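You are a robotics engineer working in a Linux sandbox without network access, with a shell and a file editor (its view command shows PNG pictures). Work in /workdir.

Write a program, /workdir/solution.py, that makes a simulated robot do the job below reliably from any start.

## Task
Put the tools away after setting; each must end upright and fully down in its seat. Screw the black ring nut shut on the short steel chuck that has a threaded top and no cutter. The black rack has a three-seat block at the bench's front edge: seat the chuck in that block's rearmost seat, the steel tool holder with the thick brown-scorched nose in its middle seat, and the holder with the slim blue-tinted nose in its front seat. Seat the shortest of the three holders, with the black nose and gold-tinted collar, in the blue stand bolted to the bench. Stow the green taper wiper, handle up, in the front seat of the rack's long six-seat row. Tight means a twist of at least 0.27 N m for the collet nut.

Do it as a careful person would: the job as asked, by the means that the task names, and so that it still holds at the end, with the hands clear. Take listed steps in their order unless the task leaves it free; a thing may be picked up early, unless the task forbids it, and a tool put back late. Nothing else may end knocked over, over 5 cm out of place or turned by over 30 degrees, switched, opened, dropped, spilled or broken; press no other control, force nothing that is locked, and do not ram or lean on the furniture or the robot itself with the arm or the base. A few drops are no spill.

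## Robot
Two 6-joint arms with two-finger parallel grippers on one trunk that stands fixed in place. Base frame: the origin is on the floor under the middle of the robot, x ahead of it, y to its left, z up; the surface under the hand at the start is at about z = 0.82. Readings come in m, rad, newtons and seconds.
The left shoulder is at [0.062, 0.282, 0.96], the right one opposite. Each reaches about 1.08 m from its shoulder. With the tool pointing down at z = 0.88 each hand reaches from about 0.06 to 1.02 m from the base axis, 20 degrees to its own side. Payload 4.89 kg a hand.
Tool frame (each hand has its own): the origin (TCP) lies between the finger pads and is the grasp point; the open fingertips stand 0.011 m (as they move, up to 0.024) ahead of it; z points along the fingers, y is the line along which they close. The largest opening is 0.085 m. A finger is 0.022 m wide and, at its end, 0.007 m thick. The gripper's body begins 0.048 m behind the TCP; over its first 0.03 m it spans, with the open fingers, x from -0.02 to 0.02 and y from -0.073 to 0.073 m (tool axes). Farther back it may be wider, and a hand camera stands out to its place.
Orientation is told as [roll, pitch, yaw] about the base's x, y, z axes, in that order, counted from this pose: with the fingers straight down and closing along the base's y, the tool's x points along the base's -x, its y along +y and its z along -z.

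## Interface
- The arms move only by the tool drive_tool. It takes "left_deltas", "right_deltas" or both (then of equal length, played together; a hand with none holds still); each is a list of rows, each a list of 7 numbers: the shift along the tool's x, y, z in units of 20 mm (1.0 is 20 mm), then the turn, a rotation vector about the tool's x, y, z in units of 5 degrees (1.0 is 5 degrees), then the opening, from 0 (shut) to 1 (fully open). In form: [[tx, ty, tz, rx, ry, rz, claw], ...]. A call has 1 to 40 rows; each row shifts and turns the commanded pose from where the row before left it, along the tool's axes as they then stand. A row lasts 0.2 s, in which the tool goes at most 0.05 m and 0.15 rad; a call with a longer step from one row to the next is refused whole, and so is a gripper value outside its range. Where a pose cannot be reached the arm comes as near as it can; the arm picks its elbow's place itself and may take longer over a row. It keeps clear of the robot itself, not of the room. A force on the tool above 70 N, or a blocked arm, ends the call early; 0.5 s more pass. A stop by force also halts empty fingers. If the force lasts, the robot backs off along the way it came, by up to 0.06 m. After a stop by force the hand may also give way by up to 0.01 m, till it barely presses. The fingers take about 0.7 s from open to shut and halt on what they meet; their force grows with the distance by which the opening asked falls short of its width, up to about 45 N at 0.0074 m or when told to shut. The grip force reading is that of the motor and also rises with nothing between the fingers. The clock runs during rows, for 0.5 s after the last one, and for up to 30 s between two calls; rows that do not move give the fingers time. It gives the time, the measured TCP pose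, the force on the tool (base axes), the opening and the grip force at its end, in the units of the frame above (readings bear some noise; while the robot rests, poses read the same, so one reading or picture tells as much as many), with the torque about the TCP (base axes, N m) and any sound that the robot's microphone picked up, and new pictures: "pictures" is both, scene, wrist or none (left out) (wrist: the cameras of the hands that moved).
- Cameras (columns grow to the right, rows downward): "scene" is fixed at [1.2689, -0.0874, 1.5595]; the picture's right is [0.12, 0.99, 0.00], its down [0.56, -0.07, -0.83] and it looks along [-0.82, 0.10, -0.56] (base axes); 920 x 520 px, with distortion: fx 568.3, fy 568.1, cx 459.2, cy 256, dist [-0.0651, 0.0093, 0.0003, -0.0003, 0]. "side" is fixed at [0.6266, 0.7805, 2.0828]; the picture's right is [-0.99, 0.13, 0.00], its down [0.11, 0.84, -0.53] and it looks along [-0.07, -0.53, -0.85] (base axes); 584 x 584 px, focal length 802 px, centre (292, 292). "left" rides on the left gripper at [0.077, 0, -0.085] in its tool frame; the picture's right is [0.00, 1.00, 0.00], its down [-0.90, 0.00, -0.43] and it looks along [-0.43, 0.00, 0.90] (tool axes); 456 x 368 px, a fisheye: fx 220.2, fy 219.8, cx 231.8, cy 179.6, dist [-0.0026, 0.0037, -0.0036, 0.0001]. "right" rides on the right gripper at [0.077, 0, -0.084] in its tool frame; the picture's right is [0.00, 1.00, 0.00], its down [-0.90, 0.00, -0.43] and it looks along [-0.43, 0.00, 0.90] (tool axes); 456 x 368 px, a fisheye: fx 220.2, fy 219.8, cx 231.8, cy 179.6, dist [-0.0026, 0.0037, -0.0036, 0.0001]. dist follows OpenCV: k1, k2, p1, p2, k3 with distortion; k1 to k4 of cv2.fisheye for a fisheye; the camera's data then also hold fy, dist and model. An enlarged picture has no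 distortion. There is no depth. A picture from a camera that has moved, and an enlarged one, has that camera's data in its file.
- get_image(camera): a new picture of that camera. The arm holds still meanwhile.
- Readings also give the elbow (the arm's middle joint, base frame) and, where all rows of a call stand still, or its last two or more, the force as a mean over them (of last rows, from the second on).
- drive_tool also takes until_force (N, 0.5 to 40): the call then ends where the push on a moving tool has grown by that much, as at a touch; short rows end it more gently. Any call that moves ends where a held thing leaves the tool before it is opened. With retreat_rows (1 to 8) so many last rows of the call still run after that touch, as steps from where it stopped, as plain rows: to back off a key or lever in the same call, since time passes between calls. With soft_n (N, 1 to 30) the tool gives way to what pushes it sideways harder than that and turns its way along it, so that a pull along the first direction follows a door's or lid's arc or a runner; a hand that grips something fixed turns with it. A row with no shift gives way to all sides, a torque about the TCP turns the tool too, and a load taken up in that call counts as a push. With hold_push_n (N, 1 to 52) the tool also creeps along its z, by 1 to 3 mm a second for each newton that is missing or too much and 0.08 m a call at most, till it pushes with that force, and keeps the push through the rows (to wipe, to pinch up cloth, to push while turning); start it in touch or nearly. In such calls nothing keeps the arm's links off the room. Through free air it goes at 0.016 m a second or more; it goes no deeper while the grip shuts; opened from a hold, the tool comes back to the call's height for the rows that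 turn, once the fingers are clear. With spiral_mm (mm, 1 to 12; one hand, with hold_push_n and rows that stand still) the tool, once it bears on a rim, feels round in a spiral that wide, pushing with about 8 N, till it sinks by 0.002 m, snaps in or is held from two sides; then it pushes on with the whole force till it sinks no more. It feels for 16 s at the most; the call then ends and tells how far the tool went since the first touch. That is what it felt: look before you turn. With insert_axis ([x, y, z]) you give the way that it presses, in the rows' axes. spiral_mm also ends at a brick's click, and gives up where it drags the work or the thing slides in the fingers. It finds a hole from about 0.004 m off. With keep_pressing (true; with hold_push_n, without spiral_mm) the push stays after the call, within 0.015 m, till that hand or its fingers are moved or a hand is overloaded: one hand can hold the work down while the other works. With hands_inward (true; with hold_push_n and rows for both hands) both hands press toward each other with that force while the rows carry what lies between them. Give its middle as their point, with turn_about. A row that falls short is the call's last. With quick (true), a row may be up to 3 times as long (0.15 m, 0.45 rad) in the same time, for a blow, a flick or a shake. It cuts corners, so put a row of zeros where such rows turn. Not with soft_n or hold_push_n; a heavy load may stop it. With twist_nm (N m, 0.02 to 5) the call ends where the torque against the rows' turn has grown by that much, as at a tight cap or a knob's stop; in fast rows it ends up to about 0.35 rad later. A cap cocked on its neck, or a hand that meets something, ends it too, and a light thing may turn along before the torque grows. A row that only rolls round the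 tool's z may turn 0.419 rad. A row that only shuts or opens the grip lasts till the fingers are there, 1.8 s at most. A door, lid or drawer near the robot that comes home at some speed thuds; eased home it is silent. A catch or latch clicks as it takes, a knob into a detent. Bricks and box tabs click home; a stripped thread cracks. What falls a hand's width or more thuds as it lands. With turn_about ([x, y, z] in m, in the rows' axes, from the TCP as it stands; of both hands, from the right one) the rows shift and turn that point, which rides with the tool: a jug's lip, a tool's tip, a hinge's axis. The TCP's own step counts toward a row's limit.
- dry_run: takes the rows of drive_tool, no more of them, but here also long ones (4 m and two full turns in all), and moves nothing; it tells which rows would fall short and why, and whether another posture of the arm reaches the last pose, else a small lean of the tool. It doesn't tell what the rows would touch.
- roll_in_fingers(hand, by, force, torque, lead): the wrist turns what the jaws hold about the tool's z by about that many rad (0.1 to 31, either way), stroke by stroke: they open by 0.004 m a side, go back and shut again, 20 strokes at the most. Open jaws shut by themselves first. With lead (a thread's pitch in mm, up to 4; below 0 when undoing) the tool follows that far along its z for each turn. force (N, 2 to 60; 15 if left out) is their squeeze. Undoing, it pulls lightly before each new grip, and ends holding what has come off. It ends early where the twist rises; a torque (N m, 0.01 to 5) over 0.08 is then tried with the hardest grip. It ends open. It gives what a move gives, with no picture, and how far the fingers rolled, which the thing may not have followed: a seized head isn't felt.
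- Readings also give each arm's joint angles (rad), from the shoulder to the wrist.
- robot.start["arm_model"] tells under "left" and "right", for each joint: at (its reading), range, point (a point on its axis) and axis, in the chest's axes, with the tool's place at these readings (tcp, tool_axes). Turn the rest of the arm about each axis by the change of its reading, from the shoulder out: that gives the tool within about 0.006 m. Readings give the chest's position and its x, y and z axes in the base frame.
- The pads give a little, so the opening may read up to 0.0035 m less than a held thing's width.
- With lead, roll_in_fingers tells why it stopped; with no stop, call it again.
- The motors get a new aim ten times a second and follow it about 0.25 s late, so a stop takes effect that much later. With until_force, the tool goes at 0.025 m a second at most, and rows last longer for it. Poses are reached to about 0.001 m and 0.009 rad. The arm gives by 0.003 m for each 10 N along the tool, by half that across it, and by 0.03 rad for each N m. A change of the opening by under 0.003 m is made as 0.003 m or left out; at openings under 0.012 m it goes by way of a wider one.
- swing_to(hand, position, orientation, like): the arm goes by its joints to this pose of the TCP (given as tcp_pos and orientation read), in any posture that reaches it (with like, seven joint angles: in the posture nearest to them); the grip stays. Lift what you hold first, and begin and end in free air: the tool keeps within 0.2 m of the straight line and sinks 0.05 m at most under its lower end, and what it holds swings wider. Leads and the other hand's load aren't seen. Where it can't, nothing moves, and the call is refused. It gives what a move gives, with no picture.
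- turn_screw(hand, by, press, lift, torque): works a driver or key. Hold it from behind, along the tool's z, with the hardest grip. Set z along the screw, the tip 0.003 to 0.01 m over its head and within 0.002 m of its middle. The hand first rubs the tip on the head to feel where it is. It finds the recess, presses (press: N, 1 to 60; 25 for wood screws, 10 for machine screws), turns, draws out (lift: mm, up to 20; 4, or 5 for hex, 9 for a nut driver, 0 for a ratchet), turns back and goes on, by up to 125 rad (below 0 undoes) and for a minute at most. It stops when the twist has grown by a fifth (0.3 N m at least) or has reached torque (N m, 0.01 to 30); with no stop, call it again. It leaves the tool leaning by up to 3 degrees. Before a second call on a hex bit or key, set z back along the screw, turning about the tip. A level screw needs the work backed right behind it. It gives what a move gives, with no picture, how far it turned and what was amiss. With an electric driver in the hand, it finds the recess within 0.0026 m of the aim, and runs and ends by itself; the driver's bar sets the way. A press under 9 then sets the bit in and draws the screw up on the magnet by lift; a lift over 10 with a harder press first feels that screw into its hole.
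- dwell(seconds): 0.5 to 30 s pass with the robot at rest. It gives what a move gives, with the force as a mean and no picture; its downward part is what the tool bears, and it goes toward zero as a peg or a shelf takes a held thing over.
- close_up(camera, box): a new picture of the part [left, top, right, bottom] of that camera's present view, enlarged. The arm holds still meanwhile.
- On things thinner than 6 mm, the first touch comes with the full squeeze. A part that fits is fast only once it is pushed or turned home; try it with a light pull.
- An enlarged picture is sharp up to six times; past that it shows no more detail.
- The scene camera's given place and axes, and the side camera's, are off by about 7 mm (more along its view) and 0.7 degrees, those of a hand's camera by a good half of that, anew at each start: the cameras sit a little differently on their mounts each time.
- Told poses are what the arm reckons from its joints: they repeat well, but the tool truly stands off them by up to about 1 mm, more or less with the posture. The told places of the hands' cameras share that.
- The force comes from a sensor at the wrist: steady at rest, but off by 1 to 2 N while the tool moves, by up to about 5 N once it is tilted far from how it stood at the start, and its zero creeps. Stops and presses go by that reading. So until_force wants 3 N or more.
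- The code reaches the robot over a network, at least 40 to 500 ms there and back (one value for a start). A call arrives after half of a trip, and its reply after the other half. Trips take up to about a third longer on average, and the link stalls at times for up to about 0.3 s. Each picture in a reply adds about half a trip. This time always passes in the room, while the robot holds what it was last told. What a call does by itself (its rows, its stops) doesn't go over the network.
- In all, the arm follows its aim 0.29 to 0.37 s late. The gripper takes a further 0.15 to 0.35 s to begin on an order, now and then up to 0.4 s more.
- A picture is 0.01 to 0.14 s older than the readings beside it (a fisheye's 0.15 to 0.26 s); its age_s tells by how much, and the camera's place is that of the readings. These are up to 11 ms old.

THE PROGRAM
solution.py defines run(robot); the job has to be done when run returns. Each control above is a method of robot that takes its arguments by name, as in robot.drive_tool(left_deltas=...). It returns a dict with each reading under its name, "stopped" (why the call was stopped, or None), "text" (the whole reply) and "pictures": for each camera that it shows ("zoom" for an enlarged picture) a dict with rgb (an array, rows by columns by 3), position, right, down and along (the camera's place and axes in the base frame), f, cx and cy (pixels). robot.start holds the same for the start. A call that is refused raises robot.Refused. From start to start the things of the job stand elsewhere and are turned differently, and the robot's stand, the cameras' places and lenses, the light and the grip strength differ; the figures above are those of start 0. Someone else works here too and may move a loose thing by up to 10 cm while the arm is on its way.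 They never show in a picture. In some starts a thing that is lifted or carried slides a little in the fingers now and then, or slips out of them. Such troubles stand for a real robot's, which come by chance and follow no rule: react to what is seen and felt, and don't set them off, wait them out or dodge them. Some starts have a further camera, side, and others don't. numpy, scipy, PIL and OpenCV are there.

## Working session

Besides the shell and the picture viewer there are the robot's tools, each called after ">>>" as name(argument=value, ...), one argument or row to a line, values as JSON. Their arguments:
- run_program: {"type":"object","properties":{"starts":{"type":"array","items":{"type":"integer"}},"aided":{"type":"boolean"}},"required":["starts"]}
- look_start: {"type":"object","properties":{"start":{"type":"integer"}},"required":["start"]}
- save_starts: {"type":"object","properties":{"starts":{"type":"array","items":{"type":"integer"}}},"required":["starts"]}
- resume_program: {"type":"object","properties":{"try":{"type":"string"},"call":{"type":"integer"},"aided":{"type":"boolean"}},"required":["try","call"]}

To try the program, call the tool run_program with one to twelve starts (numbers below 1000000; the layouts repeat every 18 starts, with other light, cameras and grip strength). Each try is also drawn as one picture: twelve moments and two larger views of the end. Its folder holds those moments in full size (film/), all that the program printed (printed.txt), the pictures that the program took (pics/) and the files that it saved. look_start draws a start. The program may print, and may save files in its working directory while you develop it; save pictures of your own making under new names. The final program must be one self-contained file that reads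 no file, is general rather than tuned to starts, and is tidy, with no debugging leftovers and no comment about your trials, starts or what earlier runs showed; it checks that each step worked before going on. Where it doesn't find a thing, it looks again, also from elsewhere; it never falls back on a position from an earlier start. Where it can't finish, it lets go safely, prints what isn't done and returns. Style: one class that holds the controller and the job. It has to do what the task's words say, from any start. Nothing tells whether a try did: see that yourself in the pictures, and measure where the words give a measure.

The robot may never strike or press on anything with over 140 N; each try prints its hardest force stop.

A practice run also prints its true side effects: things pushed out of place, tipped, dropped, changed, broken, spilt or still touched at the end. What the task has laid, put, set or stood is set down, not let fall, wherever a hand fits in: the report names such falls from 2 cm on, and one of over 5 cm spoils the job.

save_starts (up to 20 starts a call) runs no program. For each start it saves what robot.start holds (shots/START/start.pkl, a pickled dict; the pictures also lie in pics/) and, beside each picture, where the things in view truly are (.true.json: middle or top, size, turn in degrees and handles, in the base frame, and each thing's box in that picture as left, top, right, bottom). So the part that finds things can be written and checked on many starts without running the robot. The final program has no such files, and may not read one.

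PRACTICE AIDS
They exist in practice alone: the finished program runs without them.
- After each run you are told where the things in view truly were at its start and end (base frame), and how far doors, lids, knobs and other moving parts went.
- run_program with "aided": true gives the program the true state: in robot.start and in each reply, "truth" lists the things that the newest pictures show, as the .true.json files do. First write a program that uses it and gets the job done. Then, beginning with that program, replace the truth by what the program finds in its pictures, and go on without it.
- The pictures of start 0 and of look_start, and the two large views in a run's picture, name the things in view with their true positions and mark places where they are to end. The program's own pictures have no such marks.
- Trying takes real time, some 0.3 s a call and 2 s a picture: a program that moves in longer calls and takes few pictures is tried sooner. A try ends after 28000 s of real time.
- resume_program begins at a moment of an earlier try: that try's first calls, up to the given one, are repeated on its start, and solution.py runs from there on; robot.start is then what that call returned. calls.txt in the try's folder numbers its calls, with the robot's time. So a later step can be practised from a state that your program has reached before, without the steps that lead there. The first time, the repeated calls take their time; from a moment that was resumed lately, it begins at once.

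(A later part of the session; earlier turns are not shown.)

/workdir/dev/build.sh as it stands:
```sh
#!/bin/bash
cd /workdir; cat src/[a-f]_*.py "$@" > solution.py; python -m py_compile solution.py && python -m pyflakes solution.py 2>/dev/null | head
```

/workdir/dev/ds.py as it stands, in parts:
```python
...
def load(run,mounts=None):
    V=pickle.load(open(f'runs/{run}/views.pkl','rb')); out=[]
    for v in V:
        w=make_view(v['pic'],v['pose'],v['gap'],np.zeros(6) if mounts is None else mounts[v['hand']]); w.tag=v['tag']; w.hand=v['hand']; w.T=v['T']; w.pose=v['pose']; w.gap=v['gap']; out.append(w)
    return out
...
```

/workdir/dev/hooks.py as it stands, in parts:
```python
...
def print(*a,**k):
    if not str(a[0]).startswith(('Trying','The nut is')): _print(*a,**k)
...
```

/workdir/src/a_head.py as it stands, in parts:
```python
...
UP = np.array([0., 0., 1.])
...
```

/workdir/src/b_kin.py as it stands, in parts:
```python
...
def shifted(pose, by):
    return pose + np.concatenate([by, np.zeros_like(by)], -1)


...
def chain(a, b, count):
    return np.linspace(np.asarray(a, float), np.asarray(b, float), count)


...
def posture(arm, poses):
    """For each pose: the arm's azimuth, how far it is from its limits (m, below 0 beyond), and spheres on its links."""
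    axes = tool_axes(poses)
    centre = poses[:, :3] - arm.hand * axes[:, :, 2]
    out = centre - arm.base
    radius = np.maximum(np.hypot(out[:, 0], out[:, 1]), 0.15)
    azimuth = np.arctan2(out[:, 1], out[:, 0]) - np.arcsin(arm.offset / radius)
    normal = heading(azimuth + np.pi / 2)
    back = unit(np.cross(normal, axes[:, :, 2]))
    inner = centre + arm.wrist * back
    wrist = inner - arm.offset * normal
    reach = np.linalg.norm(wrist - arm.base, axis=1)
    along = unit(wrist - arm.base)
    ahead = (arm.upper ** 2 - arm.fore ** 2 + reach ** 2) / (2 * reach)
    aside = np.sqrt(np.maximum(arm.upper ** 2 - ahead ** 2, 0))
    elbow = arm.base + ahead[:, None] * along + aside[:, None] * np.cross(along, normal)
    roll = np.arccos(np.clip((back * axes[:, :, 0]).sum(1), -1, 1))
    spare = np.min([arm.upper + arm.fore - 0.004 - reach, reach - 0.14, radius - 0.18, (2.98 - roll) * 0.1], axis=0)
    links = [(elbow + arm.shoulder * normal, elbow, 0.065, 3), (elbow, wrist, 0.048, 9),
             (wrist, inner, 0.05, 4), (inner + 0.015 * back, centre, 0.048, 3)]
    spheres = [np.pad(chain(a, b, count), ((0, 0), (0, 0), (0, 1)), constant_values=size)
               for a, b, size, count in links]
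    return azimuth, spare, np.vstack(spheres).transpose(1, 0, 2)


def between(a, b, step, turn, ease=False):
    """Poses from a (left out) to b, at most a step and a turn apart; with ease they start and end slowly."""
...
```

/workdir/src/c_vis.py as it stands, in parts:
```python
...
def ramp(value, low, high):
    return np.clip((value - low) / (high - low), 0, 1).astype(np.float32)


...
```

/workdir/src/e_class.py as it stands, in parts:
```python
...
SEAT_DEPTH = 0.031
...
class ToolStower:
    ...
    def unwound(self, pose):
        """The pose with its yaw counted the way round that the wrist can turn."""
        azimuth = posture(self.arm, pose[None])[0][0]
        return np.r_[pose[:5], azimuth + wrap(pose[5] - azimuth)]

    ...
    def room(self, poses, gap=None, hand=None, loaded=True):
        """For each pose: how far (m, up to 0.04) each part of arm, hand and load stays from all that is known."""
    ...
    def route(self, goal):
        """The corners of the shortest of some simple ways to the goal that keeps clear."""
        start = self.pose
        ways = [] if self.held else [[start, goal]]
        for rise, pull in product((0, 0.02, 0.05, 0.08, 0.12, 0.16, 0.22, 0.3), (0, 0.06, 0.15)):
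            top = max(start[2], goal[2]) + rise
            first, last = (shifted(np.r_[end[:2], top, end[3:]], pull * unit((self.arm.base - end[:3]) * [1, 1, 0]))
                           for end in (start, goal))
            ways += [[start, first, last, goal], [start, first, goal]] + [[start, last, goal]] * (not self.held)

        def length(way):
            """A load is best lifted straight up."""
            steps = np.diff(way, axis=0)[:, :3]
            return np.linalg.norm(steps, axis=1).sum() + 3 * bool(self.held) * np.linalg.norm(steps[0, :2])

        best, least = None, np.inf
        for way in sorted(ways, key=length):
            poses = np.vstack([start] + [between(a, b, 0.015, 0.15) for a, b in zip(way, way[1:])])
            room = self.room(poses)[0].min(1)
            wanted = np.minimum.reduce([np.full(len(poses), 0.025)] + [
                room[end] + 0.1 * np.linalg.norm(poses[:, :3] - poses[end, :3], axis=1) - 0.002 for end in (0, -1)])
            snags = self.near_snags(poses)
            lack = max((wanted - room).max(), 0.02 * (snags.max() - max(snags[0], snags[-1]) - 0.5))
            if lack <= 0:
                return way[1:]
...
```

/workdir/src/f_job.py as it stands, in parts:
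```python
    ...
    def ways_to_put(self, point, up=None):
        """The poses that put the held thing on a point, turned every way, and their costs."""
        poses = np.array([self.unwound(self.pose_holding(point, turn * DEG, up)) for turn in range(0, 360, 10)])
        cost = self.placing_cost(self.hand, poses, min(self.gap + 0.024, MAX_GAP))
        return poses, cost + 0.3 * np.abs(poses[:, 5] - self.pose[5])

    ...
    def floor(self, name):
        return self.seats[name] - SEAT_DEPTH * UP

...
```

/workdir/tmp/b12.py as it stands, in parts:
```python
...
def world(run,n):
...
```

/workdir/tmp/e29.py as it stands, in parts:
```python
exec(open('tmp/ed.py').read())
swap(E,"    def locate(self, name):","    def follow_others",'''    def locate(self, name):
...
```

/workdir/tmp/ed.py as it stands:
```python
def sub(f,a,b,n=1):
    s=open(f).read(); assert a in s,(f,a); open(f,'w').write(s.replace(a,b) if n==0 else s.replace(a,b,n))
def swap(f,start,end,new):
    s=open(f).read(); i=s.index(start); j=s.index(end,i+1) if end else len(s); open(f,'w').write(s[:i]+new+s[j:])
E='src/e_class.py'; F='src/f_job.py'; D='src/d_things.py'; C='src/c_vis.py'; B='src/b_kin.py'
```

```bash
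cd /workdir; cat src/f_*.py
```

```text
    # ------------------------------------------------------------ taking and putting down

    def grasp_poses(self, thing, height, tilt):
        """Poses that grip a thing at a height on its axis, leaning from the axis by the tilt, from all sides."""
        upright = np.array([tool_pose(UP, turn * DEG, tilt * DEG) for turn in range(0, 360, 10)])
        axes = Rotation.from_rotvec(lean_of(thing.axis)).as_matrix() @ tool_axes(upright)
        return pose_of(thing.foot + height * thing.axis - 0.0057 * abs(np.sin(tilt * DEG)) * axes[..., 2], axes)

    def approach_cost(self, hand, poses, gap):
        """The cost of coming to each pose along the fingers, or of leaving it that way."""
        cost = np.zeros(len(poses))
        for back in chain(0, STANDOFF, 5):
            live = np.isfinite(cost)
            if live.any():
                cost[live] = np.maximum(cost[live], self.awkwardness(backed(poses[live], back), gap, hand))
        return cost

    def placing_cost(self, hand, poses, gap):
        """The cost of lowering a thing from above to each pose and leaving it there."""
        above = self.awkwardness(shifted(poses, 0.07 * UP), gap, hand)
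        return np.maximum(above, self.approach_cost(hand, poses, gap))

    def opening(self, name, height):
        return min(width_at(name, height) + 0.024, MAX_GAP)

    def goal_of(self, name):
        """Where a thing's foot is to go."""
        return self.floor('black') + 0.1 * UP if name == 'nut' else self.floor(name)

    def plan_grasp(self, thing):
        """Cost, hand, pose and height of the best grip on an upright thing, with an eye on putting it at its goal."""
        height, tilts = GRIPS[thing.name]
        gap = self.opening(thing.name, height)
        there = SimpleNamespace(foot=self.goal_of(thing.name), axis=UP)
        rise = max(there.foot[2] - thing.foot[2], 0) + 0.07
        options = []
        for hand, tilt in product(HANDS, tilts):
            poses = self.grasp_poses(thing, height, tilt)
            cost = (self.approach_cost(hand, poses, gap) + 0.02 * tilt + 0.5 * (hand != self.hand)
                    + np.minimum(self.awkwardness(shifted(poses, rise * UP), gap, hand) / 2, 2))
            then = self.placing_cost(hand, self.grasp_poses(there, height, tilt), gap).min()
            options.append((cost.min() + min(then, 50), hand, poses[cost.argmin()], height))
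        return min(options, key=lambda option: option[0])

    def plan_any_grasp(self, thing, heights, shorts, leans):
        """The best grip at any of these heights and leans from a thing's axis, as plan_grasp gives it."""
        options = [NO_GRIP]
        for height, short, lean in product(heights, shorts, leans):
            height = SHAPES[thing.name].height - height if thing.axis[2] < -0.7 else height
            poses = backed(self.grasp_poses(thing, height, lean), short)
            poses = poses[tool_axes(poses)[:, 2, 2] < -0.25]
            slant = tool_axes(poses)[:, 2]
            for hand in HANDS if len(poses) else ():
                cost = (self.approach_cost(hand, poses, self.opening(thing.name, height)) + 3 * np.abs(slant[:, 1])
                        + 1 + slant[:, 2] + 0.5 * (hand != self.hand) + 100 * (short - shorts[0]))
                options.append((cost.min(), hand, poses[cost.argmin()], height))
        return min(options, key=lambda option: option[0])

    def plan_righting(self, thing):
        """A grip on a fallen thing with which the hand can stand it up, else one to lay it so that the next can."""
        short, heights = FALLEN_GRIPS[thing.name]
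        if self.by_rack(skin(thing.name, thing.foot, thing.axis), 0.005).any() and height_over_bench(thing) < 0.05:
            return NO_GRIP
        height, leans = RIGHTING[thing.name]
        cost, *grip = self.plan_any_grasp(thing, [height], [short], leans)
        if np.isfinite(cost):
            return cost, *grip
        cost, *grip = self.plan_any_grasp(thing, heights[:1], [short], (75, 90, 112, 135, -90, -112, -135))
        return cost + 20, *grip

    def recheck(self, thing, limit):
        """Looks whether a thing is still where it was; gives how far a new fit puts it from there."""
        firm = abs(height_over_bench(thing)) < 0.001
        now = placed([self.look()], thing.name, thing.foot, thing.axis,
                     (0.003, 1e-4, 1e-4) if firm else (0.0015, 0.001, 0.01), (8, 4, 2))
        shift = (middle_of(now) - middle_of(thing)) * [1, 1, 0]
        if now.edges < FOUND or np.linalg.norm(shift) > limit:
            raise RuntimeError(WORDS[thing.name] + ' has moved')
        thing.foot = thing.foot + shift
        return shift

    def grasp(self, thing, cost, hand, pose, height):
        """Comes to a thing along the fingers, looking on the way, and shuts the fingers on it."""
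        if not np.isfinite(cost):
            raise RuntimeError('no room to grip ' + WORDS[thing.name])
        self.take_hand(hand)
        self.set_gap(self.opening(thing.name, height))
        self.travel(backed(pose, STANDOFF))
        pose = shifted(pose, self.recheck(thing, 0.007))
        self.move(backed(pose, 0.045))
        pose = shifted(pose, self.recheck(thing, 0.004))
        if not self.feel(pose, 7):
            self.settle(pose, 0.0015)
        elif apart(self.pose, pose) > 0.005:
            raise self.snagged('the hand met something on its way to ' + WORDS[thing.name])
        self.set_gap(0)
        closing = tool_axes(self.pose)[:, 1]
        width = width_at(thing.name, height)
        if not width - 0.006 < self.gap < (width if thing.axis[2] > 0.9 else 2 * SHAPES[thing.name].radius) + 0.006:
            raise self.snagged('the fingers missed ' + WORDS[thing.name])
        thing.foot = thing.foot + closing * ((self.pose[:3] - thing.foot - height * thing.axis) @ closing)
        self.note_held(self.things.pop(thing.name))
        self.map_obstacles()

    def lift(self):
        """Raises the gripped thing off what it stands on or sits in; puts it back if it has slid in the fingers."""
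        foot, grip = self.held_thing().foot, self.held
        rise = 0.02 + max([0] + [rim[2] - foot[2] for rim in self.seats.values() if np.linalg.norm(rim - foot) < 0.04])
        self.move(shifted(self.pose, rise * UP), pace=(0.008, 0.05))
        if grip.name in HOLDERS and self.held_thing().axis[2] < 0.7:
            self.move(shifted(self.pose, 0.04 * UP), pace=(0.008, 0.05))
            self.look_at_held(SWUNG)
        elif grip.name != 'nut' and self.held_thing().axis[2] > 0.9:
            self.look_at_held()
            if np.linalg.norm(self.held.foot - grip.foot) > 0.013:
                self.lower(rise + 0.01)
                self.release()
                raise RuntimeError(WORDS[grip.name] + ' slid in the fingers')

    def drag_clear(self, thing):
        """Grips a thing that lies under or against something wherever there is room, and brings it into the open."""
        short, heights = FALLEN_GRIPS[thing.name]
        self.grasp(thing, *self.plan_any_grasp(thing, heights, [short, short + 0.006], np.r_[15:166:15, -165:-14:15]))
        points = skin(thing.name, thing.foot, thing.axis)
        least, best = np.inf, None
        for distance, angle in product((0.03, 0.05, 0.08, 0.11, 0.15), range(0, 360, 30)):
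            path = chain(0 * UP, distance * heading(angle * DEG), int(distance / 0.008))
            touching = (self.obstacles.query(points + path[:, None])[0] < 0.008).sum(1)
            room = self.room(shifted(self.pose, path), self.gap, loaded=False)[0].min(1)
            if (touching.max() <= touching[0] + 3 and touching[-1] == 0 and room.min() > min(room[0] - 0.001, 0.004)
                    and middle_of(thing)[0] + path[-1, 0] > min(middle_of(thing)[0], self.front[0] - 0.02)):
                moved = SimpleNamespace(name=thing.name, foot=thing.foot + path[-1], axis=thing.axis)
                cost = 30 * distance + min((self.plan_grasp if thing.axis[2] > 0.7 else self.plan_righting)(moved)[0],
                                           60 + 200 * moved.foot[1] - 200 * thing.foot[1])
                if cost < least:
                    least, best = cost, path[-1]
        if best is not None:
            self.feel(shifted(self.pose, best), 18)
            self.release()
        elif self.by_rack(points, 0.005).any():
            raise RuntimeError(WORDS[thing.name] + ' is hemmed in under the rack')
        else:
            self.lift()
            self.set_aside()

    def take(self, name):
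        """Finds a thing, takes it and lifts it clear. One that has fallen is first stood up on the bench."""
        for _ in range(6):
            thing = self.locate(name)
            upright = thing.axis[2] > np.cos(30 * DEG)
            grip = self.plan_grasp(thing) if upright else self.plan_righting(thing)
            if not np.isfinite(grip[0]) and (height_over_bench(thing) < 0.005 or not upright):
                self.drag_clear(thing)
                continue
            self.grasp(thing, *grip)
            self.lift()
            if upright:
                return
            self.set_aside()
        raise RuntimeError(WORDS[name] + ' could not be stood up')

    def release(self):
        """Opens the fingers and draws them back from what they held."""
        if self.held:
            self.things[self.held.name] = self.held_thing()
        self.set_gap(max(self.gap + 0.024, 0.05))
        self.map_obstacles()
        self.move(backed(self.pose, STANDOFF), pace=CARRY)

    def ways_to_put(self, point, up=None):
        """The poses that put the held thing on a point, turned every way, and their costs."""
        poses = np.array([self.unwound(self.pose_holding(point, turn * DEG, up)) for turn in range(0, 360, 10)])
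        cost = self.placing_cost(self.hand, poses, min(self.gap + 0.024, MAX_GAP))
        return poses, cost + 0.3 * np.abs(poses[:, 5] - self.pose[5])

    def lower(self, distance, pace=CREEP):
        """Lowers the held thing till something bears it."""
        light = self.held.name in ('nut', 'wiper')
        return self.feel(shifted(self.pose, -distance * UP), 6 if light else 14, pace)

    def plan_aside(self, up):
        """The pose that puts the held thing on a free spot where it can well be taken again; None if there is none."""
        spots = self.area(0.015, (0.02, -0.75), (0.26, -0.12))
        room = np.min([self.obstacles.query(spots + z * UP)[0] for z in (0.02, 0.06, 0.1)], axis=0)
        costs = 4 * np.linalg.norm((spots - self.held_thing().foot)[:, :2], axis=1) + 4 * ramp(room, 0.11, 0.03)
        plan_next = self.plan_grasp if up is None else self.plan_righting
        least, best = np.inf, None
        for i in best_spots(spots, -costs, 24, 0.05):
            if costs[i] + 4 > least:
                break
            poses, now = self.ways_to_put(spots[i] + 0.006 * UP, up)
            for j in [now.argmin()] if up is None else range(0, len(poses), 2):
                thing = self.held_thing(poses[j])
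                if costs[i] + now[j] < least and self.obstacles.query(skin(**vars(thing)))[0].min() > 0.015:
                    cost = costs[i] + now[j] + min(plan_next(thing)[0], 60)
                    if cost < least:
                        least, best = cost, poses[j]
        return best

    def set_aside(self):
        """Puts the held thing down on the bench: upright if the grip allows, else lying."""
        for _ in range(3):
            axis = self.held.axis
            pose = self.plan_aside(None) if axis[2] < -np.cos(82 * DEG) else None
            pose = self.plan_aside(unit(axis[2] * axis - UP)) if pose is None else pose
            if pose is None:
                raise RuntimeError('no free spot for ' + WORDS[self.held.name])
            self.travel(shifted(pose, 0.03 * UP))
            if self.held_thing().axis[2] < 0.9 or self.held.name == 'nut':
                break
            self.look_at_held(SWUNG)
            if self.held.axis @ axis > np.cos(4 * DEG):
                break
        self.lower(0.08)
        self.release()

    def recover(self):
        """After a mishap: puts down what is still in the fingers, or notes where it was lost, and draws back."""
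        for last in (False, False, True):
            try:
                self.state = self.robot.dwell(seconds=1)
                if self.held and self.gap < 0.005:
                    foot = self.held_thing().foot
                    self.lost[self.held.name] = np.r_[foot[:2], (RACK_TOP if self.by_rack(foot, 0) else BENCH) + 0.03]
                    self.held = None
                if not self.held:
                    return self.back_off()
                self.look_at_held()
                if height_over_bench(self.held_thing()) < 0.003:
                    return self.release()
                if not last:
                    return self.set_aside()
                self.lower(0.4)
                self.release()
            except self.mishaps:
                continue

    def back_off(self):
        """Opens the empty hand and draws it back along the fingers if it is near anything."""
        self.set_gap(max(self.gap + 0.024, 0.05) if self.claw[self.hand] < 0.5 else self.gap)
        if self.room(self.pose[None])[0].min() < 0.03:
            self.move(backed(self.pose, 0.07), pace=CARRY)

    # ------------------------------------------------------------ seating

    def floor(self, name):
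        return self.seats[name] - SEAT_DEPTH * UP

    def insert(self, name):
        """Lowers the held thing into its seat, and lets go only once it is all the way down."""
        rim = self.seats[name]
        shape = SHAPES['stand' if name == 'black' else 'seat']
        for _ in range(6):
            view = self.look_at_held()
            foot = self.held_thing().foot
            depth = rim[2] - foot[2]
            if depth > SEAT_DEPTH - 0.004:
                return self.release()
            x, matched, visible = fit(lambda x: [(view, shape, x, UP)], rim, [0.002, 0.002, 0.0005])
            aim = x if matched[0] > 0.15 * visible[0] and np.linalg.norm(x - rim) < 0.005 else rim
            if abs(depth) < 0.005:      # it stands on the rim, so its foot is where the line of sight meets that level
                aim = aim - (foot - view.origin) * (aim[2] - foot[2]) / (foot[2] - view.origin[2]) * [1, 1, 0]
            if depth > -0.005:
                self.move(shifted(self.pose, (depth + 0.01) * UP))
            self.settle(self.pose_holding(aim + 0.01 * UP))
            self.lower(SEAT_DEPTH + 0.025)
            if self.held_thing().foot[2] < self.floor(name)[2] + 0.003:
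                return self.release()
        self.move(shifted(self.pose, (SEAT_DEPTH + 0.02) * UP))
        raise RuntimeError(WORDS[name] + ' did not go down into its seat')

    def is_seated(self, name, views):
        """Whether these views show a thing upright and all the way down in its seat."""
        thing = placed(views, name, self.floor(name), UP, (0.001, 0.004, 0.02), (8, 4, 2))
        good = (thing.edges > FOUND and np.linalg.norm(thing.foot - self.floor(name)) < 0.005
                and thing.axis[2] > np.cos(4 * DEG))
        if good:
            self.things[name] = thing
        return good

    def check_seated(self, name):
        views = self.look_around(self.floor(name) + SHAPES[name].height / 2 * UP, 1, 0.27)
        return bool(views) and self.is_seated(name, views)

    def stow(self, name):
        """Puts a thing into its seat; tells whether it is seen there."""
        self.take_hand('right' if name in HOLDERS else 'left')
        for other in self.things.values():
            if np.linalg.norm(other.foot - self.floor(name)) < 0.04:
                if other.name != name:
                    raise LookupError('its seat is taken by ' + WORDS[other.name])
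                if self.check_seated(name):
                    return True
        for other, place in self.lost.items():
            if other in ORDER and other not in (name, *self.things) and np.linalg.norm(place - self.seats[name]) < 0.06:
                raise LookupError(WORDS[other] + ' may have fallen into its seat')
        self.take(name)
        poses, cost = self.ways_to_put(self.floor(name))
        if not np.isfinite(cost).any():
            self.set_aside()
            return False
        self.travel(shifted(poses[cost.argmin()], (SEAT_DEPTH + 0.035) * UP))
        self.insert(name)
        return self.is_seated(name, [self.look()])

    # ------------------------------------------------------------ the nut

    def measure_chuck(self):
        """The foot point of the chuck in the stand, from close views."""
        chuck = self.things['bare chuck']
        views = self.look_around(chuck.foot + 0.08 * UP, 2, 0.19)
        chuck = placed(views, 'bare chuck', chuck.foot, UP, (0.003, 0.0005, 1e-4), (8, 4, 2))
        if chuck.edges > FOUND:
            self.things['bare chuck'] = chuck
        return self.things['bare chuck'].foot

    def sweep(self, point):
        """The widest range of yaws through which the hand can turn over a point, the highest first."""
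        yaws = posture(self.arm, tool_pose(point, 0)[None])[0][0] + np.arange(-160, 161, 10) * DEG
        room = self.room(np.array([tool_pose(point, yaw) for yaw in yaws]), 0.064, loaded=False)[0].min(1)
        clear = room > max(0, min(0.012, room.max() - 0.002))
        runs = np.split(np.arange(len(yaws)), np.flatnonzero(~clear))
        run = max((run[clear[run]] for run in runs), key=len)
        if len(run) < 7:
            raise RuntimeError('no room to turn the nut')
        return yaws[run[-1]], yaws[run[0]]

    def turning(self, angle, step):
        """Rows that turn the hand clockwise about its own axis."""
        count = int(np.ceil(abs(angle) / step))
        return [[0., 0., 0., 0., 0., float(angle / count / DEG / 5), self.claw[self.hand]]] * count

    def regrip(self, point, yaw):
        """Lets go of the nut on the chuck, turns the hand to this yaw and grips it again."""
        self.set_gap(0.064)
        self.move(tool_pose(point + 0.004 * UP, self.pose[5]))
        self.move(tool_pose(point + 0.004 * UP, yaw))
        self.settle(tool_pose(point, yaw))
        self.set_gap(0)
        if abs(self.gap - width_at('nut', 0.015)) > 0.003:
            self.turned = None
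            raise RuntimeError('the nut is not on the chuck')

    def start_nut(self):
        """Brings the nut over the chuck and lowers it onto the thread."""
        self.take_hand('left')
        chuck = self.measure_chuck()
        self.take('nut')
        over = chuck + 0.125 * UP
        if not np.isfinite(self.placing_cost(self.hand, tool_pose(chuck + 0.11 * UP, 0)[None], 0.064)[0]):
            self.set_aside()
            return False
        self.travel(self.pose_holding(over, self.sweep(chuck + 0.11 * UP)[0] - self.pose_holding(over)[5]))
        for width in (3, 4, 5):
            self.look_at_held()
            self.settle(self.pose_holding(chuck + 0.104 * UP))
            self.lower(0.03, (0.002, 0.03))
            if self.held_thing().foot[2] - chuck[2] > NUT_ON_THREAD + 0.004:
                self.drive(self.still(2), hold_push_n=10, spiral_mm=width)
            if self.held_thing().foot[2] - chuck[2] < NUT_ON_THREAD + 0.004:
                self.lost['nut'] = middle_of(self.held_thing())
                self.held, self.turned = None, 0.
                return True
            self.move(shifted(self.pose, 0.025 * UP))
        raise RuntimeError('the nut did not go onto the thread')

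    def run_nut(self, point, angle, twist):
        """Turns the nut stroke by stroke, by this angle (below 0: off) or till the twist rises."""
        first, last = self.sweep(point)[::1 if angle > 0 else -1]
        goal = self.turned + angle
        while (goal - self.turned) * np.sign(angle) > 0:
            if self.claw[self.hand] > 0 or abs(self.pose[5] - last) < 0.5:
                self.regrip(point, first)
            before = self.pose[5]
            stopped = self.drive(self.turning(before - last, 20 * DEG), hold_push_n=12, twist_nm=twist)
            self.turned += before - self.pose[5]
            if stopped or abs(before - self.pose[5]) < 0.1:
                return

    def tighten(self, point):
        """Presses the fingertips on the nut's top and turns it. Gives the twist reached and the height of the top.

        The push keeps the chuck from spinning in the stand, and all the twist that is read goes through the nut.
        """
        over = tool_pose(point + 0.035 * UP, np.mean(self.sweep(point)) + 20 * DEG)
        self.set_gap(0.064)
        self.move(np.r_[over[:5], self.pose[5]])
        self.move(over)
        self.set_gap(0.033)
        self.settle(over)
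        rest = self.twist
        self.feel(shifted(over, -0.025 * UP), 5, (0.002, 0.03))
        top = self.pose[2] - FINGERTIPS
        twist = 0.
        self.drive([[0., 0., 0.1, 0., 0., 0., self.claw[self.hand]]] * 5)
        for _ in range(5):
            self.drive(self.still(10) + self.turning(8 * DEG, 0.5 * DEG) + self.still(3), hold_push_n=48)
            twist = max(twist, self.twist - rest)
            if twist > TIGHT:
                break
        self.drive([[0., 0., -0.4, 0., 0., 0., self.claw[self.hand]]] * 5)
        self.move(shifted(over, 0.03 * UP))
        return twist, top

    def screw_nut(self):
        """Screws the nut onto the chuck; tells whether it is down and tight."""
        if self.turned is None and not self.start_nut():
            return False
        chuck = self.things['bare chuck'].foot
        shut = chuck[2] + NUT_SHUT + SHAPES['nut'].height
        point = np.r_[self.lost['nut'][:2], shut + 0.001]
        self.run_nut(point, 6 * np.pi, 0.14)
        twist, top = self.tighten(point)
        if twist > TIGHT_ENOUGH and top < shut + 0.0025 and self.turned > 2 * np.pi:
            self.things['chuck'] = SimpleNamespace(name='chuck', foot=self.things.pop('bare chuck').foot, axis=UP)
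            self.map_obstacles()
            print('The nut is shut with a twist of %.2f N m.' % twist)
            return True
        if twist > TIGHT_ENOUGH or top > shut + 0.005:
            self.run_nut(point, -min(self.turned, 4 * np.pi) - np.pi, 1.)
            self.turned = None
            raise RuntimeError('the nut went on askew')
        raise RuntimeError('the nut reached a twist of only %.2f N m' % twist)

    # ------------------------------------------------------------ all of it

    def attempt(self, step, *arguments):
        """Tries a step till it has worked; gives None, or why it has not."""
        why = 'it did not come out right'
        for _ in range(TRIES):
            try:
                if step(*arguments):
                    return None
            except self.mishaps as mishap:
                why = str(mishap)
                print('Trying again: %s.' % why)
                self.recover()
            except LookupError as reason:
                self.recover()
                return str(reason)
        return why

    def do_job(self):
        """Does the steps in their order, looks at every seat once more, and prints what is not done."""
        undone = {'the whole job': self.attempt(self.survey)}
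        if not any(undone.values()):
            undone['screwing the nut shut'] = self.attempt(self.screw_nut)
            if undone['screwing the nut shut']:
                undone['seating the chuck'] = 'its nut is not shut'
            for name in ORDER + ORDER:
                step = 'seating ' + WORDS[name]
                undone[step] = undone.get(step) or self.attempt(self.stow, name)
        undone['drawing the hand back'] = self.attempt(self.park)
        print('\n'.join('Not done: %s (%s).' % item for item in undone.items() if item[1]) or 'All is put away.')


def run(robot):
    ToolStower(robot).do_job()
```

```bash
cd /workdir; cat tmp/b12.py; echo ------; cat tmp/d10.py; echo ------; cat dev/hooks.py; ls runs | tail -30
```

```text
import pickle,time,sys
exec(open('solution.py').read().split('import pickle, traceback')[0])
exec(open('dev/st0.py').read())
np.set_printoptions(suppress=True,precision=3,linewidth=200)
def world(run,n):
    W=pickle.load(open(f'runs/{run}/world.pkl','rb')); V=pickle.load(open(f'runs/{run}/views.pkl','rb'))
    v=[v for v in V if v['n']>=n][0]
    st=dict(ST)
    for h in HANDS: st[h+'_tcp_pos']=v['pose'][:3]; st[h+'_orientation']=v['pose'][3:]; st[h+'_finger_gap']=0.05
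    s=ToolStower(SimpleNamespace(start=st,Refused=KeyError)); s.__dict__.update(W); s.hand=v['hand']
    stand=s.seats['black']
    s.fixtures=np.vstack([solid(np.r_[s.front[:2], BENCH], *box) for box in RACK]+[grid(stand - 0.056, stand + 0.056, 0.008, BENCH + 0.014).reshape(-1, 3),skin('stand', stand, UP)])
    s.things={k:SimpleNamespace(name=k,foot=t['foot'],axis=t['axis']) for k,t in v['things'].items()}; s.map_obstacles(); return s
if __name__=='__main__':
  for run,n,name in (('015_start7',280,'blue'),('015_start3',352,'wiper'),('015_start5',172,'brown'),('015_start5',231,'blue')):
    s=world(run,n); th=s.things[name]; t=time.time(); r=s.plan_righting(th); print(run,name,th.foot,th.axis,r[0],r[1],r[2] is not None and np.degrees(r[2][3:]),'%.1fs'%(time.time()-t))
    short,heights=FALLEN_GRIPS[name]; t=time.time(); r=s.plan_any_grasp(th,heights,[short,short+0.006],range(30,151,15)); print('   drag',r[0],r[1],r[2] is not None and (np.degrees(r[2][3:]),(r[2][:3]-th.foot)@th.axis),'%.1fs'%(time.time()-t))
------
exec(open('tmp/b12.py').read().split("if __name__")[0])
import glob,re
for run,n,p in (('025_start66',118,[0.6933,0.0071,0.9425,26.4,-13.5,-76.3]),('025_start66',118,[0.6906,0.007,0.9415,26.1,-13.6,-76.3]),('024_start55',221,[0.5381,0.034,0.9257,0.4,-53,29.1])):
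    s=world(run,n); s.hand='left'; p=np.array(p)*[1,1,1,DEG,DEG,DEG]
    az,spare,L=posture(s.arms['left'],p[None]); L=L[0]
    d,i=s.obstacles.query(L[:,:3]); k=(d-L[:,3]).argmin()
    print(run,spare,np.round(d-L[:,3],3),L[k],s.obstacles.data[i[k]],s.front)
    print(' other',np.round(s.other_arm['left'].query(L[:,:3])[0].min(),3))
# least link room in regular tries
out=[]
for d in sorted(glob.glob('runs/023_*')):
    s=world(d[5:],60)
    for l in open(d+'/log.txt'):
        m=re.match(r'   #(\d+) t\d+ (.) \d+ .*?\[([-\d., e]+)\] \[([-\d. e]+)\]',l)
        if m:
            p=np.r_[np.array(m[3].split(','),float),np.radians(np.array(m[4].split(),float))]; h='left' if m[2]=='l' else 'right'
            L=posture(s.arms[h],p[None])[2][0]; r=cKDTree(s.fixtures).query(L[:,:3])[0]-L[:,3] if False else None
            out.append((d[5:],int(m[1]),h,L,p))
    T=cKDTree(s.fixtures); rr=[(round(float((T.query(L[:,:3])[0]-L[:,3]).min()),3),n,h) for dd,n,h,L,p in out if dd==d[5:]]
    print(d,sorted(rr)[:3])
------


import pickle, traceback, time
KIND={0.174:'brown',0.185:'blue',0.154:'black'}
NAMES={'collet nut':'nut','collet chuck':'chuck','taper wiper':'wiper','assembly stand':'stand'}
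np.set_printoptions(suppress=True,linewidth=250,precision=3)
_print=print
def print(*a,**k):
    if not str(a[0]).startswith(('Trying','The nut is')): _print(*a,**k)
class Spy:
    def __init__(s,r,dev): s._r=r; s._d=dev; s.start=r.start; s.Refused=r.Refused; s.n=0
    def __getattr__(s,k):
        f=getattr(s._r,k)
        def g(**kw):
            rep=f(**kw); s.n+=1; s._d.saw(k,kw,rep); return rep
        return g
class Dev(ToolStower):
    def __init__(s,robot):
        s.T={}; s.out=[]; s.f=open('log.txt','w'); s.short=[]; s.ctx=''
        super().__init__(Spy(robot,s)); s.saw('start',{},robot.start)
    def saw(s,k,kw,rep):
        for t in rep.get('truth') or []:
            n=t['name']; n=KIND.get(max(t['size']),n) if n=='tool holder' else NAMES.get(n,n)
            s.T[n]=t
        if k=='drive_tool':
            h=s.hand; rows=kw.get(h+'_deltas',[]); o={a:b for a,b in kw.items() if 'deltas' not in a}
            heard=[l for l in rep['text'].split('\n') if 'heard' in l]
            print('   #%d t%.0f'%(s.robot.n,rep['clock']),h[0],len(rows),o or '',rep[h+'_tcp_pos'],np.round(np.degrees(rep[h+'_orientation']),1),'F',rep[h+'_contact_force'],'T',rep[h+'_wrist_torque'],'gap',rep[h+'_finger_gap'],rep[h+'_grasp_force'],(rep['stopped'] or '')[:90],*heard,file=s.f,flush=True)
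    def log(s,*w):
        print('#%d'%s.robot.n,*w,file=s.f,flush=True)
        if w[0]=='MISHAP' and 'Error' in traceback.format_exc()[-200:] and 'RuntimeError' not in traceback.format_exc()[-300:]: print(traceback.format_exc(),file=s.f)
        if w[0] in('MISHAP','MISHAP2','twist','UNDONE'): s.short.append('T%.2f'%w[1] if w[0]=='twist' else '#%d '%s.robot.n+' '.join(str(x).replace('the ','').replace(' in fingers','')[:45] for x in w if x!='MISHAP'))
    def err(s,name,foot,axis):
        t=s.T.get(name.replace('bare ',''))
        if not t or 'centre' not in t: return ''
        h=0.098 if 'chuck' in name else SHAPES[name].height
        return 'err %s tilt %.1f true %s'%(np.round((foot+axis*h/2-t['centre'])*1000,1),np.degrees(np.arccos(min(axis[2],1))),t['tilt'])
    def look(s):
        v=super().look()
        import inspect
        tag=inspect.stack()[1].function+'<'+inspect.stack()[2].function
        s.out.append(dict(tag=tag,n=s.robot.n,hand=s.hand,pic=dict(rgb=v.rgb,position=v.told_origin,right=v.told_axes[0],down=v.told_axes[1],along=v.told_axes[2],f=v.focal[0],fy=v.focal[1],cx=v.centre[0],cy=v.centre[1],dist=v.dist,model='fisheye'),pose=s.pose,gap=s.gap,T=dict(s.T),held=s.held and dict(vars(s.held)),things={k:dict(foot=t.foot,axis=t.axis) for k,t in s.things.items()}))
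        s.log('look',len(s.out)-1,tag); return v
    def look_at_held(s,*k):
        a=s.held; v=super().look_at_held(*k); b=s.held; s.out[-1]['held2']=dict(vars(b))
        s.log('held',b.name,'shift',np.round((b.foot-a.foot)*1000,1),'turn %.1f'%np.degrees(np.arccos(min(1,a.axis@b.axis))),s.err(b.name,s.held_thing().foot,s.held_thing().axis)); return v
    def locate(s,name):
        old=s.things.get(name)
        try: t=super().locate(name)
        except LookupError:
            s.short.append('LOST %s %s'%(name,s.T.get(name,{}).get('centre'))); raise
        if t.axis[2]<0.9: s.short.append('%s@%.0f'%(name,np.degrees(np.arccos(t.axis[2]))))
        elif old is not None and np.linalg.norm(old.foot-t.foot)>0.015: s.short.append('%s moved %.2f'%(name,np.linalg.norm(old.foot-t.foot)))
        s.log('located',name,t.foot,t.axis,'%.2f'%t.edges,s.err(name,t.foot,t.axis)); return t
    def recheck(s,t,limit):
        try: d=super().recheck(t,limit); s.log('recheck',t.name,np.round(d*1000,1),s.err(t.name,t.foot,t.axis)); return d
        except RuntimeError: s.log('recheck FAILED',t.name,s.err(t.name,t.foot,t.axis)); raise
    def measure_chuck(s):
        f=super().measure_chuck(); s.log('chuck',s.err('chuck',f,UP)); return f
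    def is_seated(s,name,views):
        r=super().is_seated(name,views); t=placed(views, name, s.floor(name), UP, (0.001, 0.004, 0.02), (8, 4, 2)); s.log('seated',name,r,'%.2f'%t.edges,np.round((t.foot-s.floor(name))*1000,1),s.err(name,t.foot,t.axis)); return r
    def survey(s):
        super().survey()
        s.log('mounts',*[np.round(m*1000,1) for m in s.mount.values()])
        for n,t in s.things.items(): s.log('survey',n,'%.2f'%t.score,t.foot,s.err(n,t.foot,t.axis))
        return True
    def attempt(s,step,*a):
        def f(*a):
            try: return step(*a)
            except Exception as e:
                s.log('MISHAP',str(e))
                if type(e) not in (RuntimeError,LookupError): print(traceback.format_exc(),file=s.f); s.short.append('EXC '+type(e).__name__)
                raise
        return super().attempt(f,*a)
    def tighten(s,p):
        r=super().tighten(p); s.log('twist',r[0],'top',r[1],s.turned/DEG); return r
    def dump(s):
        pickle.dump(s.out,open('views.pkl','wb'))
        pickle.dump({k:getattr(s,k) for k in('mount','seats','front','cells','heights','fixtures')},open('world.pkl','wb'))
def run(robot):
    d=Dev(robot)
    try: d.do_job()
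    except Exception: print(traceback.format_exc()[-700:]); d.log(traceback.format_exc())
    finally: d.dump(); print('; '.join(d.short)[-900:])
023_start40
023_start41
023_start42
023_start43
023_start44
023_start45
023_start46
023_start47
023_start48
023_start49
024_start50
024_start51
024_start52
024_start53
024_start54
024_start55
024_start56
024_start57
024_start58
024_start59
025_start54
025_start59
025_start60
025_start61
025_start62
025_start63
025_start64
025_start65
025_start66
025_start67
```

```bash
cd /workdir; cp -r src tmp/src_bak025; python - <<'EOF'
exec(open('tmp/ed.py').read())
sub(B,"(wrist, inner, 0.05, 4)","(wrist, inner, 0.061, 4)")
sub(E,"product((0, 0.02, 0.05, 0.08, 0.12, 0.16, 0.22, 0.3), (0, 0.06, 0.15))","product((0, 0.02, 0.05, 0.08, 0.12, 0.16, 0.22, 0.3), (0, 0.06, 0.15, -0.06))")
swap(E,"        def length(way):","        best, least = None, np.inf\n        for way in sorted",'''        def length(way):
            """A load is best lifted straight up, and kept away from the bench's front edge."""
            steps = np.diff(way, axis=0)[:, :3]
            if not self.held:
                return np.linalg.norm(steps, axis=1).sum()
            brink = ramp(chain(way[:-1], way[1:], 8)[..., 0] - self.front[0], 0.02, -0.09).mean(0)
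            return np.linalg.norm(steps, axis=1) @ (1 + 6 * brink) + 3 * np.linalg.norm(steps[0, :2])

''')
EOF
dev/build.sh dev/hooks.py
cat > tmp/e1.py <<'EOF'
exec(open('tmp/b12.py').read().split("if __name__")[0])
import glob,re
for d in sorted(glob.glob('runs/023_*')):
    W=pickle.load(open(d+'/world.pkl','rb')); V=pickle.load(open(d+'/views.pkl','rb'))
    out=[]
    for v in V:
        if v['tag'].startswith('look_at_held<lift') and 'held2' in v:
            s=world(d[5:],v['n']); s.held=SimpleNamespace(**v['held2']); name=s.held.name
            s.state[s.hand+'_finger_gap']=v['gap']
            poses,cost=s.ways_to_put(s.floor(name))
            if not np.isfinite(cost).any(): out.append(name+' NONE'); continue
            goal=s.unwound(shifted(poses[cost.argmin()], (SEAT_DEPTH + 0.035) * UP))
            t=time.time()
            try: way=s.route(goal)
            except RuntimeError: out.append(name+' NOWAY'); continue
            out.append('%s%s c%.1f x%s'%(name[:3],s.hand[0],cost.min(),np.round([p[0]-s.front[0] for p in [s.pose]+way],2)))
    print(d[-7:],' | '.join(out))
EOF
python tmp/e1.py
```

```text
start38 
start39 
start40 
start41 
start42 
start43 
start44 
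start45 
start46 
start47 
start48 
start49 
```

```bash
cd /workdir; python - <<'EOF'
import pickle
V=pickle.load(open('runs/023_start38/views.pkl','rb'))
print([(v['tag'],'held2' in v) for v in V][20:50])
EOF
```

```text
[('look_around<locate', False), ('look_around<locate', False), ('recheck<recheck', False), ('recheck<recheck', False), ('look_around<measure_chuck', False), ('look_around<measure_chuck', False), ('look_around<locate', False), ('look_around<locate', False), ('recheck<recheck', False), ('recheck<recheck', False), ('look_at_held<look_at_held', True), ('look_around<locate', False), ('look_around<locate', False), ('recheck<recheck', False), ('recheck<recheck', False), ('look_at_held<look_at_held', True), ('look_at_held<look_at_held', True), ('stow<f', False), ('look_around<locate', False), ('look_around<locate', False), ('recheck<recheck', False), ('recheck<recheck', False), ('look_at_held<look_at_held', True), ('look_at_held<look_at_held', True), ('stow<f', False), ('look_around<locate', False), ('look_around<locate', False), ('recheck<recheck', False), ('recheck<recheck', False), ('look_at_held<look_at_held', True)]
```

```bash
cd /workdir; sed -i "s/    for v in V:/    for u,v in zip(V,V[1:]):/; s/if v\['tag'\].startswith('look_at_held<lift') and 'held2' in v:/if u['tag'].startswith('recheck') and 'held2' in v and v['held2']['name']!='nut':/" tmp/e1.py; python tmp/e1.py
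```

```text
start38 chul c0.1 x[0.26 0.26 0.19 0.19] | bror c1.2 x[0.05 0.05 0.08 0.08] | blur c0.8 x[ 0.05  0.05 -0.   -0.  ] | blar c0.4 x[0.05 0.05 0.25 0.25] | blar c0.4 x[0.05 0.05 0.25 0.25] | wipl c0.0 x[0.09 0.09 0.01 0.01]
start39 chul c0.0 x[0.25 0.25 0.19 0.19] | bror c0.9 x[0.04 0.04 0.09 0.09] | blur c0.6 x[ 0.06  0.06 -0.   -0.  ] | blar c0.0 x[0.07 0.07 0.26 0.26] | wipl c0.3 x[0.11 0.11 0.01 0.01]
start40 chul c0.1 x[0.26 0.26 0.19 0.19] | bror c0.9 x[0.06 0.06 0.09 0.09] | blur c0.5 x[ 0.04  0.04 -0.   -0.  ] | blar c0.1 x[0.05 0.05 0.26 0.26] | wipl c0.1 x[0.09 0.09 0.01 0.01]
start41 chul c0.1 x[0.26 0.26 0.19 0.19] | bror c1.0 x[0.04 0.04 0.09 0.09] | blur c0.5 x[ 0.07  0.07 -0.   -0.  ] | blar c0.1 x[0.08 0.08 0.26 0.26] | wipl c0.0 x[0.03 0.03 0.01 0.01]
start42 chul c0.1 x[0.26 0.26 0.19 0.19] | bror c1.0 x[0.05 0.05 0.08 0.08] | blur c0.5 x[ 0.07  0.07 -0.   -0.  ] | blar c0.1 x[0.04 0.04 0.26 0.26] | wipl c0.0 x[0.03 0.03 0.01 0.01]
start43 chul c0.1 x[0.25 0.25 0.19 0.19] | bror c0.9 x[0.07 0.07 0.09 0.09] | blur c0.5 x[ 0.06  0.06 -0.   -0.  ] | blar c0.1 x[0.11 0.11 0.26 0.26] | wipl c0.1 x[-0.06 -0.02  0.06  0.  ]
start44 chul c0.1 x[0.26 0.26 0.19 0.19] | bror c0.8 x[0.07 0.07 0.09 0.09] | blur c0.5 x[ 0.05  0.05 -0.   -0.  ] | blar c0.0 x[0.06 0.06 0.26 0.26] | wipl c0.1 x[-0.01 -0.01  0.01  0.01]
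start45 chul c0.1 x[0.26 0.26 0.19 0.19] | bror c0.8 x[0.07 0.07 0.08 0.08] | bror c0.7 x[0.07 0.07 0.08 0.08] | bror c0.7 x[0.08 0.08 0.09 0.09] | blur c0.6 x[ 0.07  0.07 -0.   -0.  ] | blur c1.0 x[ 0.1  0.1 -0.  -0. ] | blur c0.5 x[ 0.08  0.08 -0.   -0.  ] | blar c0.1 x[0.1  0.1  0.26 0.26] | wipl c0.1 x[ 0.05  0.01 -0.05  0.01]
start46 chul c0.1 x[0.26 0.26 0.19 0.19] | bror c0.9 x[0.06 0.06 0.08 0.08] | blur c0.5 x[ 0.06  0.06 -0.   -0.  ] | blar c0.1 x[0.11 0.11 0.26 0.26] | wipl c0.1 x[-0.04 -0.09 -0.05  0.01]
start47 chul c0.1 x[0.26 0.26 0.19 0.19] | bror c0.9 x[0.06 0.06 0.09 0.09] | blur c0.5 x[ 0.05  0.05 -0.   -0.  ] | blar c0.3 x[0.01 0.01 0.26 0.26] | wipl c0.2 x[0.11 0.11 0.01 0.01]
start48 chul c0.0 x[0.26 0.26 0.19 0.19] | bror c0.8 x[0.08 0.08 0.08 0.08] | bror c0.8 x[0.09 0.09 0.09 0.09] | bror c0.7 x[0.18 0.18 0.08 0.08] | bror c0.6 x[0.12 0.12 0.09 0.09] | blur c0.4 x[ 0.07  0.07 -0.   -0.  ] | blar c0.3 x[0.05 0.05 0.26 0.26] | wipl c0.3 x[0.1  0.1  0.01 0.01]
start49 chul c0.0 x[0.26 0.26 0.19 0.19] | bror c1.0 x[0.07 0.07 0.09 0.09] | blur c0.6 x[ 0.06  0.06 -0.   -0.  ] | blar c0.0 x[0.1  0.1  0.26 0.26] | wipl c0.1 x[-0.03 -0.07 -0.05  0.01]
```

```bash
cd /workdir; cat > tmp/e2.py <<'EOF'
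exec(open('tmp/b12.py').read().split("if __name__")[0])
for n in (45,46,49,43):
    d='runs/023_start%d'%n
    V=pickle.load(open(d+'/views.pkl','rb'))
    for u,v in zip(V,V[1:]):
        if u['tag'].startswith('recheck') and 'held2' in v and v['held2']['name']=='wiper':
            s=world(d[5:],v['n']); s.held=SimpleNamespace(**v['held2']); name=s.held.name
            s.state[s.hand+'_finger_gap']=v['gap']
            poses,cost=s.ways_to_put(s.floor(name))
            goal=s.unwound(shifted(poses[cost.argmin()], (SEAT_DEPTH + 0.035) * UP))
            print(n,s.pose,goal,s.front)
            start=s.pose
            for rise in (0,0.05,0.12):
                top=max(start[2],goal[2])+rise
                way=[start,np.r_[start[:2],top,start[3:]],np.r_[goal[:2],top,goal[3:]],goal]
                P=np.vstack([start] + [between(a, b, 0.015, 0.15) for a, b in zip(way, way[1:])])
                R,sp=s.room(P); print(rise,np.round(R.min(1)*1000).astype(int),R.shape[1]-R.argmin(1)[R.min(1).argmin()])
EOF
python tmp/e2.py
```

```text
45 [ 0.569 -0.019  0.93   0.    -0.005 -0.869] [ 0.519  0.405  1.165  0.003 -0.009 -0.694] [0.514 0.254 1.038]
0 [21 31 36 40 40 40 40 40 40 40 40 40 40 40 40 40 40 40 40 40 40 40 40 40 40 40 40 40 40 40 32 18  7  3  3 -5 -5 -5  5 19 29 36 36 36 35 36 36] 111
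0.05 [21 32 36 40 40 40 40 40 40 40 40 40 40 40 40 40 40 40 40 40 40 40 40 40 40 40 40 40 40 40 40 40 40 38 25 14  3  3 -1  0  6 15 27 40 40 40 40 40 40 40 40 40 36] 113
0.12 [21 31 36 40 40 40 40 40 40 40 40 40 40 40 40 40 40 40 40 40 40 40 40 40 40 40 40 40 40 40 40 40 40 40 40 40 40 40 40 40 26 11  2  4  2 15 24 37 40 40 40 40 40 40 40 40 40 40 40 40 40 36] 79
46 [ 0.471  0.046  0.93   0.005 -0.002 -0.873] [ 0.52   0.404  1.163  0.005 -0.005 -0.698] [0.513 0.254 1.038]
0 [13 13 14 17 22 29 39 40 40 40 40 40 40 40 40 40 40 40 40 40 40 40 40 40 40 34 20  8 -1 -4 -2  3  1  3  9 19 30 35 35 34 34 35 35] 126
0.05 [13 13 14 17 23 30 40 40 40 40 40 40 40 40 40 40 40 40 40 40 40 40 40 40 40 40 40 40 40 36 23  9 -2 -2  2  2  3 15 29 40 40 40 40 40 40 40 40 40 35] 122
0.12 [13 13 14 17 22 30 39 40 40 40 40 40 40 40 40 40 40 40 40 40 40 40 40 40 40 40 40 40 40 40 40 40 40 40 40 29 16  3  5  5  3 14 27 38 40 40 40 40 40 40 40 40 40 40 40 40 40 35] 77
49 [ 0.434  0.091  0.93  -0.002  0.003 -0.876] [ 0.47   0.454  1.164  0.002 -0.001 -0.527] [0.463 0.305 1.04 ]
0 [12 12 12 15 20 28 37 40 40 40 40 40 40 40 40 40 40 40 40 40 40 40 40 40 40 35 22 10  2 -4 -1  0  1 -1  5 17 27 36 36 36 36 36 36] 126
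0.05 [12 12 12 15 21 29 38 40 40 40 40 40 40 40 40 40 40 40 40 40 40 40 40 40 40 40 40 40 40 37 23 10 -1  0  3  1  1 13 25 39 40 40 40 40 40 40 40 40 36] 134
0.12 [12 12 12 15 21 28 38 40 40 40 40 40 40 40 40 40 40 40 40 40 40 40 40 40 40 40 40 40 40 40 40 40 40 40 40 30 16  2  2  5  1 12 23 36 40 40 40 40 40 40 40 40 40 40 40 40 40 40 36] 81
43 [ 0.454  0.043  0.931  0.002  0.004 -0.865] [ 0.519  0.405  1.165  0.003  0.003 -0.69 ] [0.515 0.253 1.04 ]
0 [21 27 28 30 35 40 40 40 40 40 40 40 40 40 40 40 40 40 40 40 40 40 40 40 40 35 21  7 -8 -9 -4  2  0  2  7 18 31 35 35 35 35 35 35] 132
0.05 [21 27 28 30 36 40 40 40 40 40 40 40 40 40 40 40 40 40 40 40 40 40 40 40 40 40 40 40 40 40 26 13  3 -1  3  3  6 17 30 40 40 40 40 40 40 40 40 40 35] 122
0.12 [21 27 28 30 35 40 40 40 40 40 40 40 40 40 40 40 40 40 40 40 40 40 40 40 40 40 40 40 40 40 40 40 40 40 40 35 21  9  8  7  1 13 28 39 40 40 40 40 40 40 40 40 40 40 40 40 40 40 35] 78
```

```bash
cd /workdir; python - <<'EOF'
exec(open('tmp/ed.py').read())
sub(E,"brink = ramp(chain(way[:-1], way[1:], 8)[..., 0] - self.front[0], 0.02, -0.09).mean(0)","brink = (ramp(chain(way[:-1], way[1:], 8)[..., 0] - self.front[0], 0, -0.09) ** 2).mean(0)")
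sub(E,"(1 + 6 * brink)","(1 + 20 * brink)")
EOF
dev/build.sh dev/hooks.py; sed -i "s/np.round(\[p\[0\]-s.front\[0\] for p in \[s.pose\]+way\],2)))/str(np.round([p[0]-s.front[0] for p in [s.pose]+way],2))+'%.2f'%max(p[2] for p in way)))/; s/v\['held2'\]\['name'\]!='nut'/v['held2']['name'] in ('wiper','blue')/" tmp/e1.py; python tmp/e1.py
```

```text
start38 blur c0.8 x[ 0.05  0.05 -0.   -0.  ]1.19 | wipl c0.0 x[0.09 0.09 0.01 0.01]1.33
start39 blur c0.6 x[ 0.06  0.06 -0.   -0.  ]1.20 | wipl c0.3 x[0.11 0.11 0.01 0.01]1.33
start40 blur c0.5 x[ 0.04  0.04 -0.   -0.  ]1.19 | wipl c0.1 x[0.09 0.09 0.01 0.01]1.33
start41 blur c0.5 x[ 0.07  0.07 -0.   -0.  ]1.19 | wipl c0.0 x[0.03 0.03 0.01 0.01]1.33
start42 blur c0.5 x[ 0.07  0.07 -0.   -0.  ]1.19 | wipl c0.0 x[0.03 0.03 0.01 0.01]1.33
start43 blur c0.5 x[ 0.06  0.06 -0.   -0.  ]1.19 | wipl c0.1 x[-0.06 -0.02  0.06  0.  ]1.33
start44 blur c0.5 x[ 0.05  0.05 -0.   -0.  ]1.19 | wipl c0.1 x[-0.01 -0.01  0.01  0.01]1.32
start45 blur c0.6 x[ 0.07  0.07 -0.   -0.  ]1.19 | blur c1.0 x[ 0.1  0.1 -0.  -0. ]1.17 | blur c0.5 x[ 0.08  0.08 -0.   -0.  ]1.19 | wipl c0.1 x[ 0.05  0.01 -0.05  0.01]1.32
start46 blur c0.5 x[ 0.06  0.06 -0.   -0.  ]1.19 | wipl c0.1 x[-0.04 -0.09 -0.05  0.01]1.18
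start47 blur c0.5 x[ 0.05  0.05 -0.   -0.  ]1.19 | wipl c0.2 x[0.11 0.11 0.01 0.01]1.33
start48 blur c0.4 x[ 0.07  0.07 -0.   -0.  ]1.19 | wipl c0.3 x[0.1  0.1  0.01 0.01]1.33
start49 blur c0.6 x[ 0.06  0.06 -0.   -0.  ]1.19 | wipl c0.1 x[-0.03 -0.07 -0.05  0.01]1.21
```

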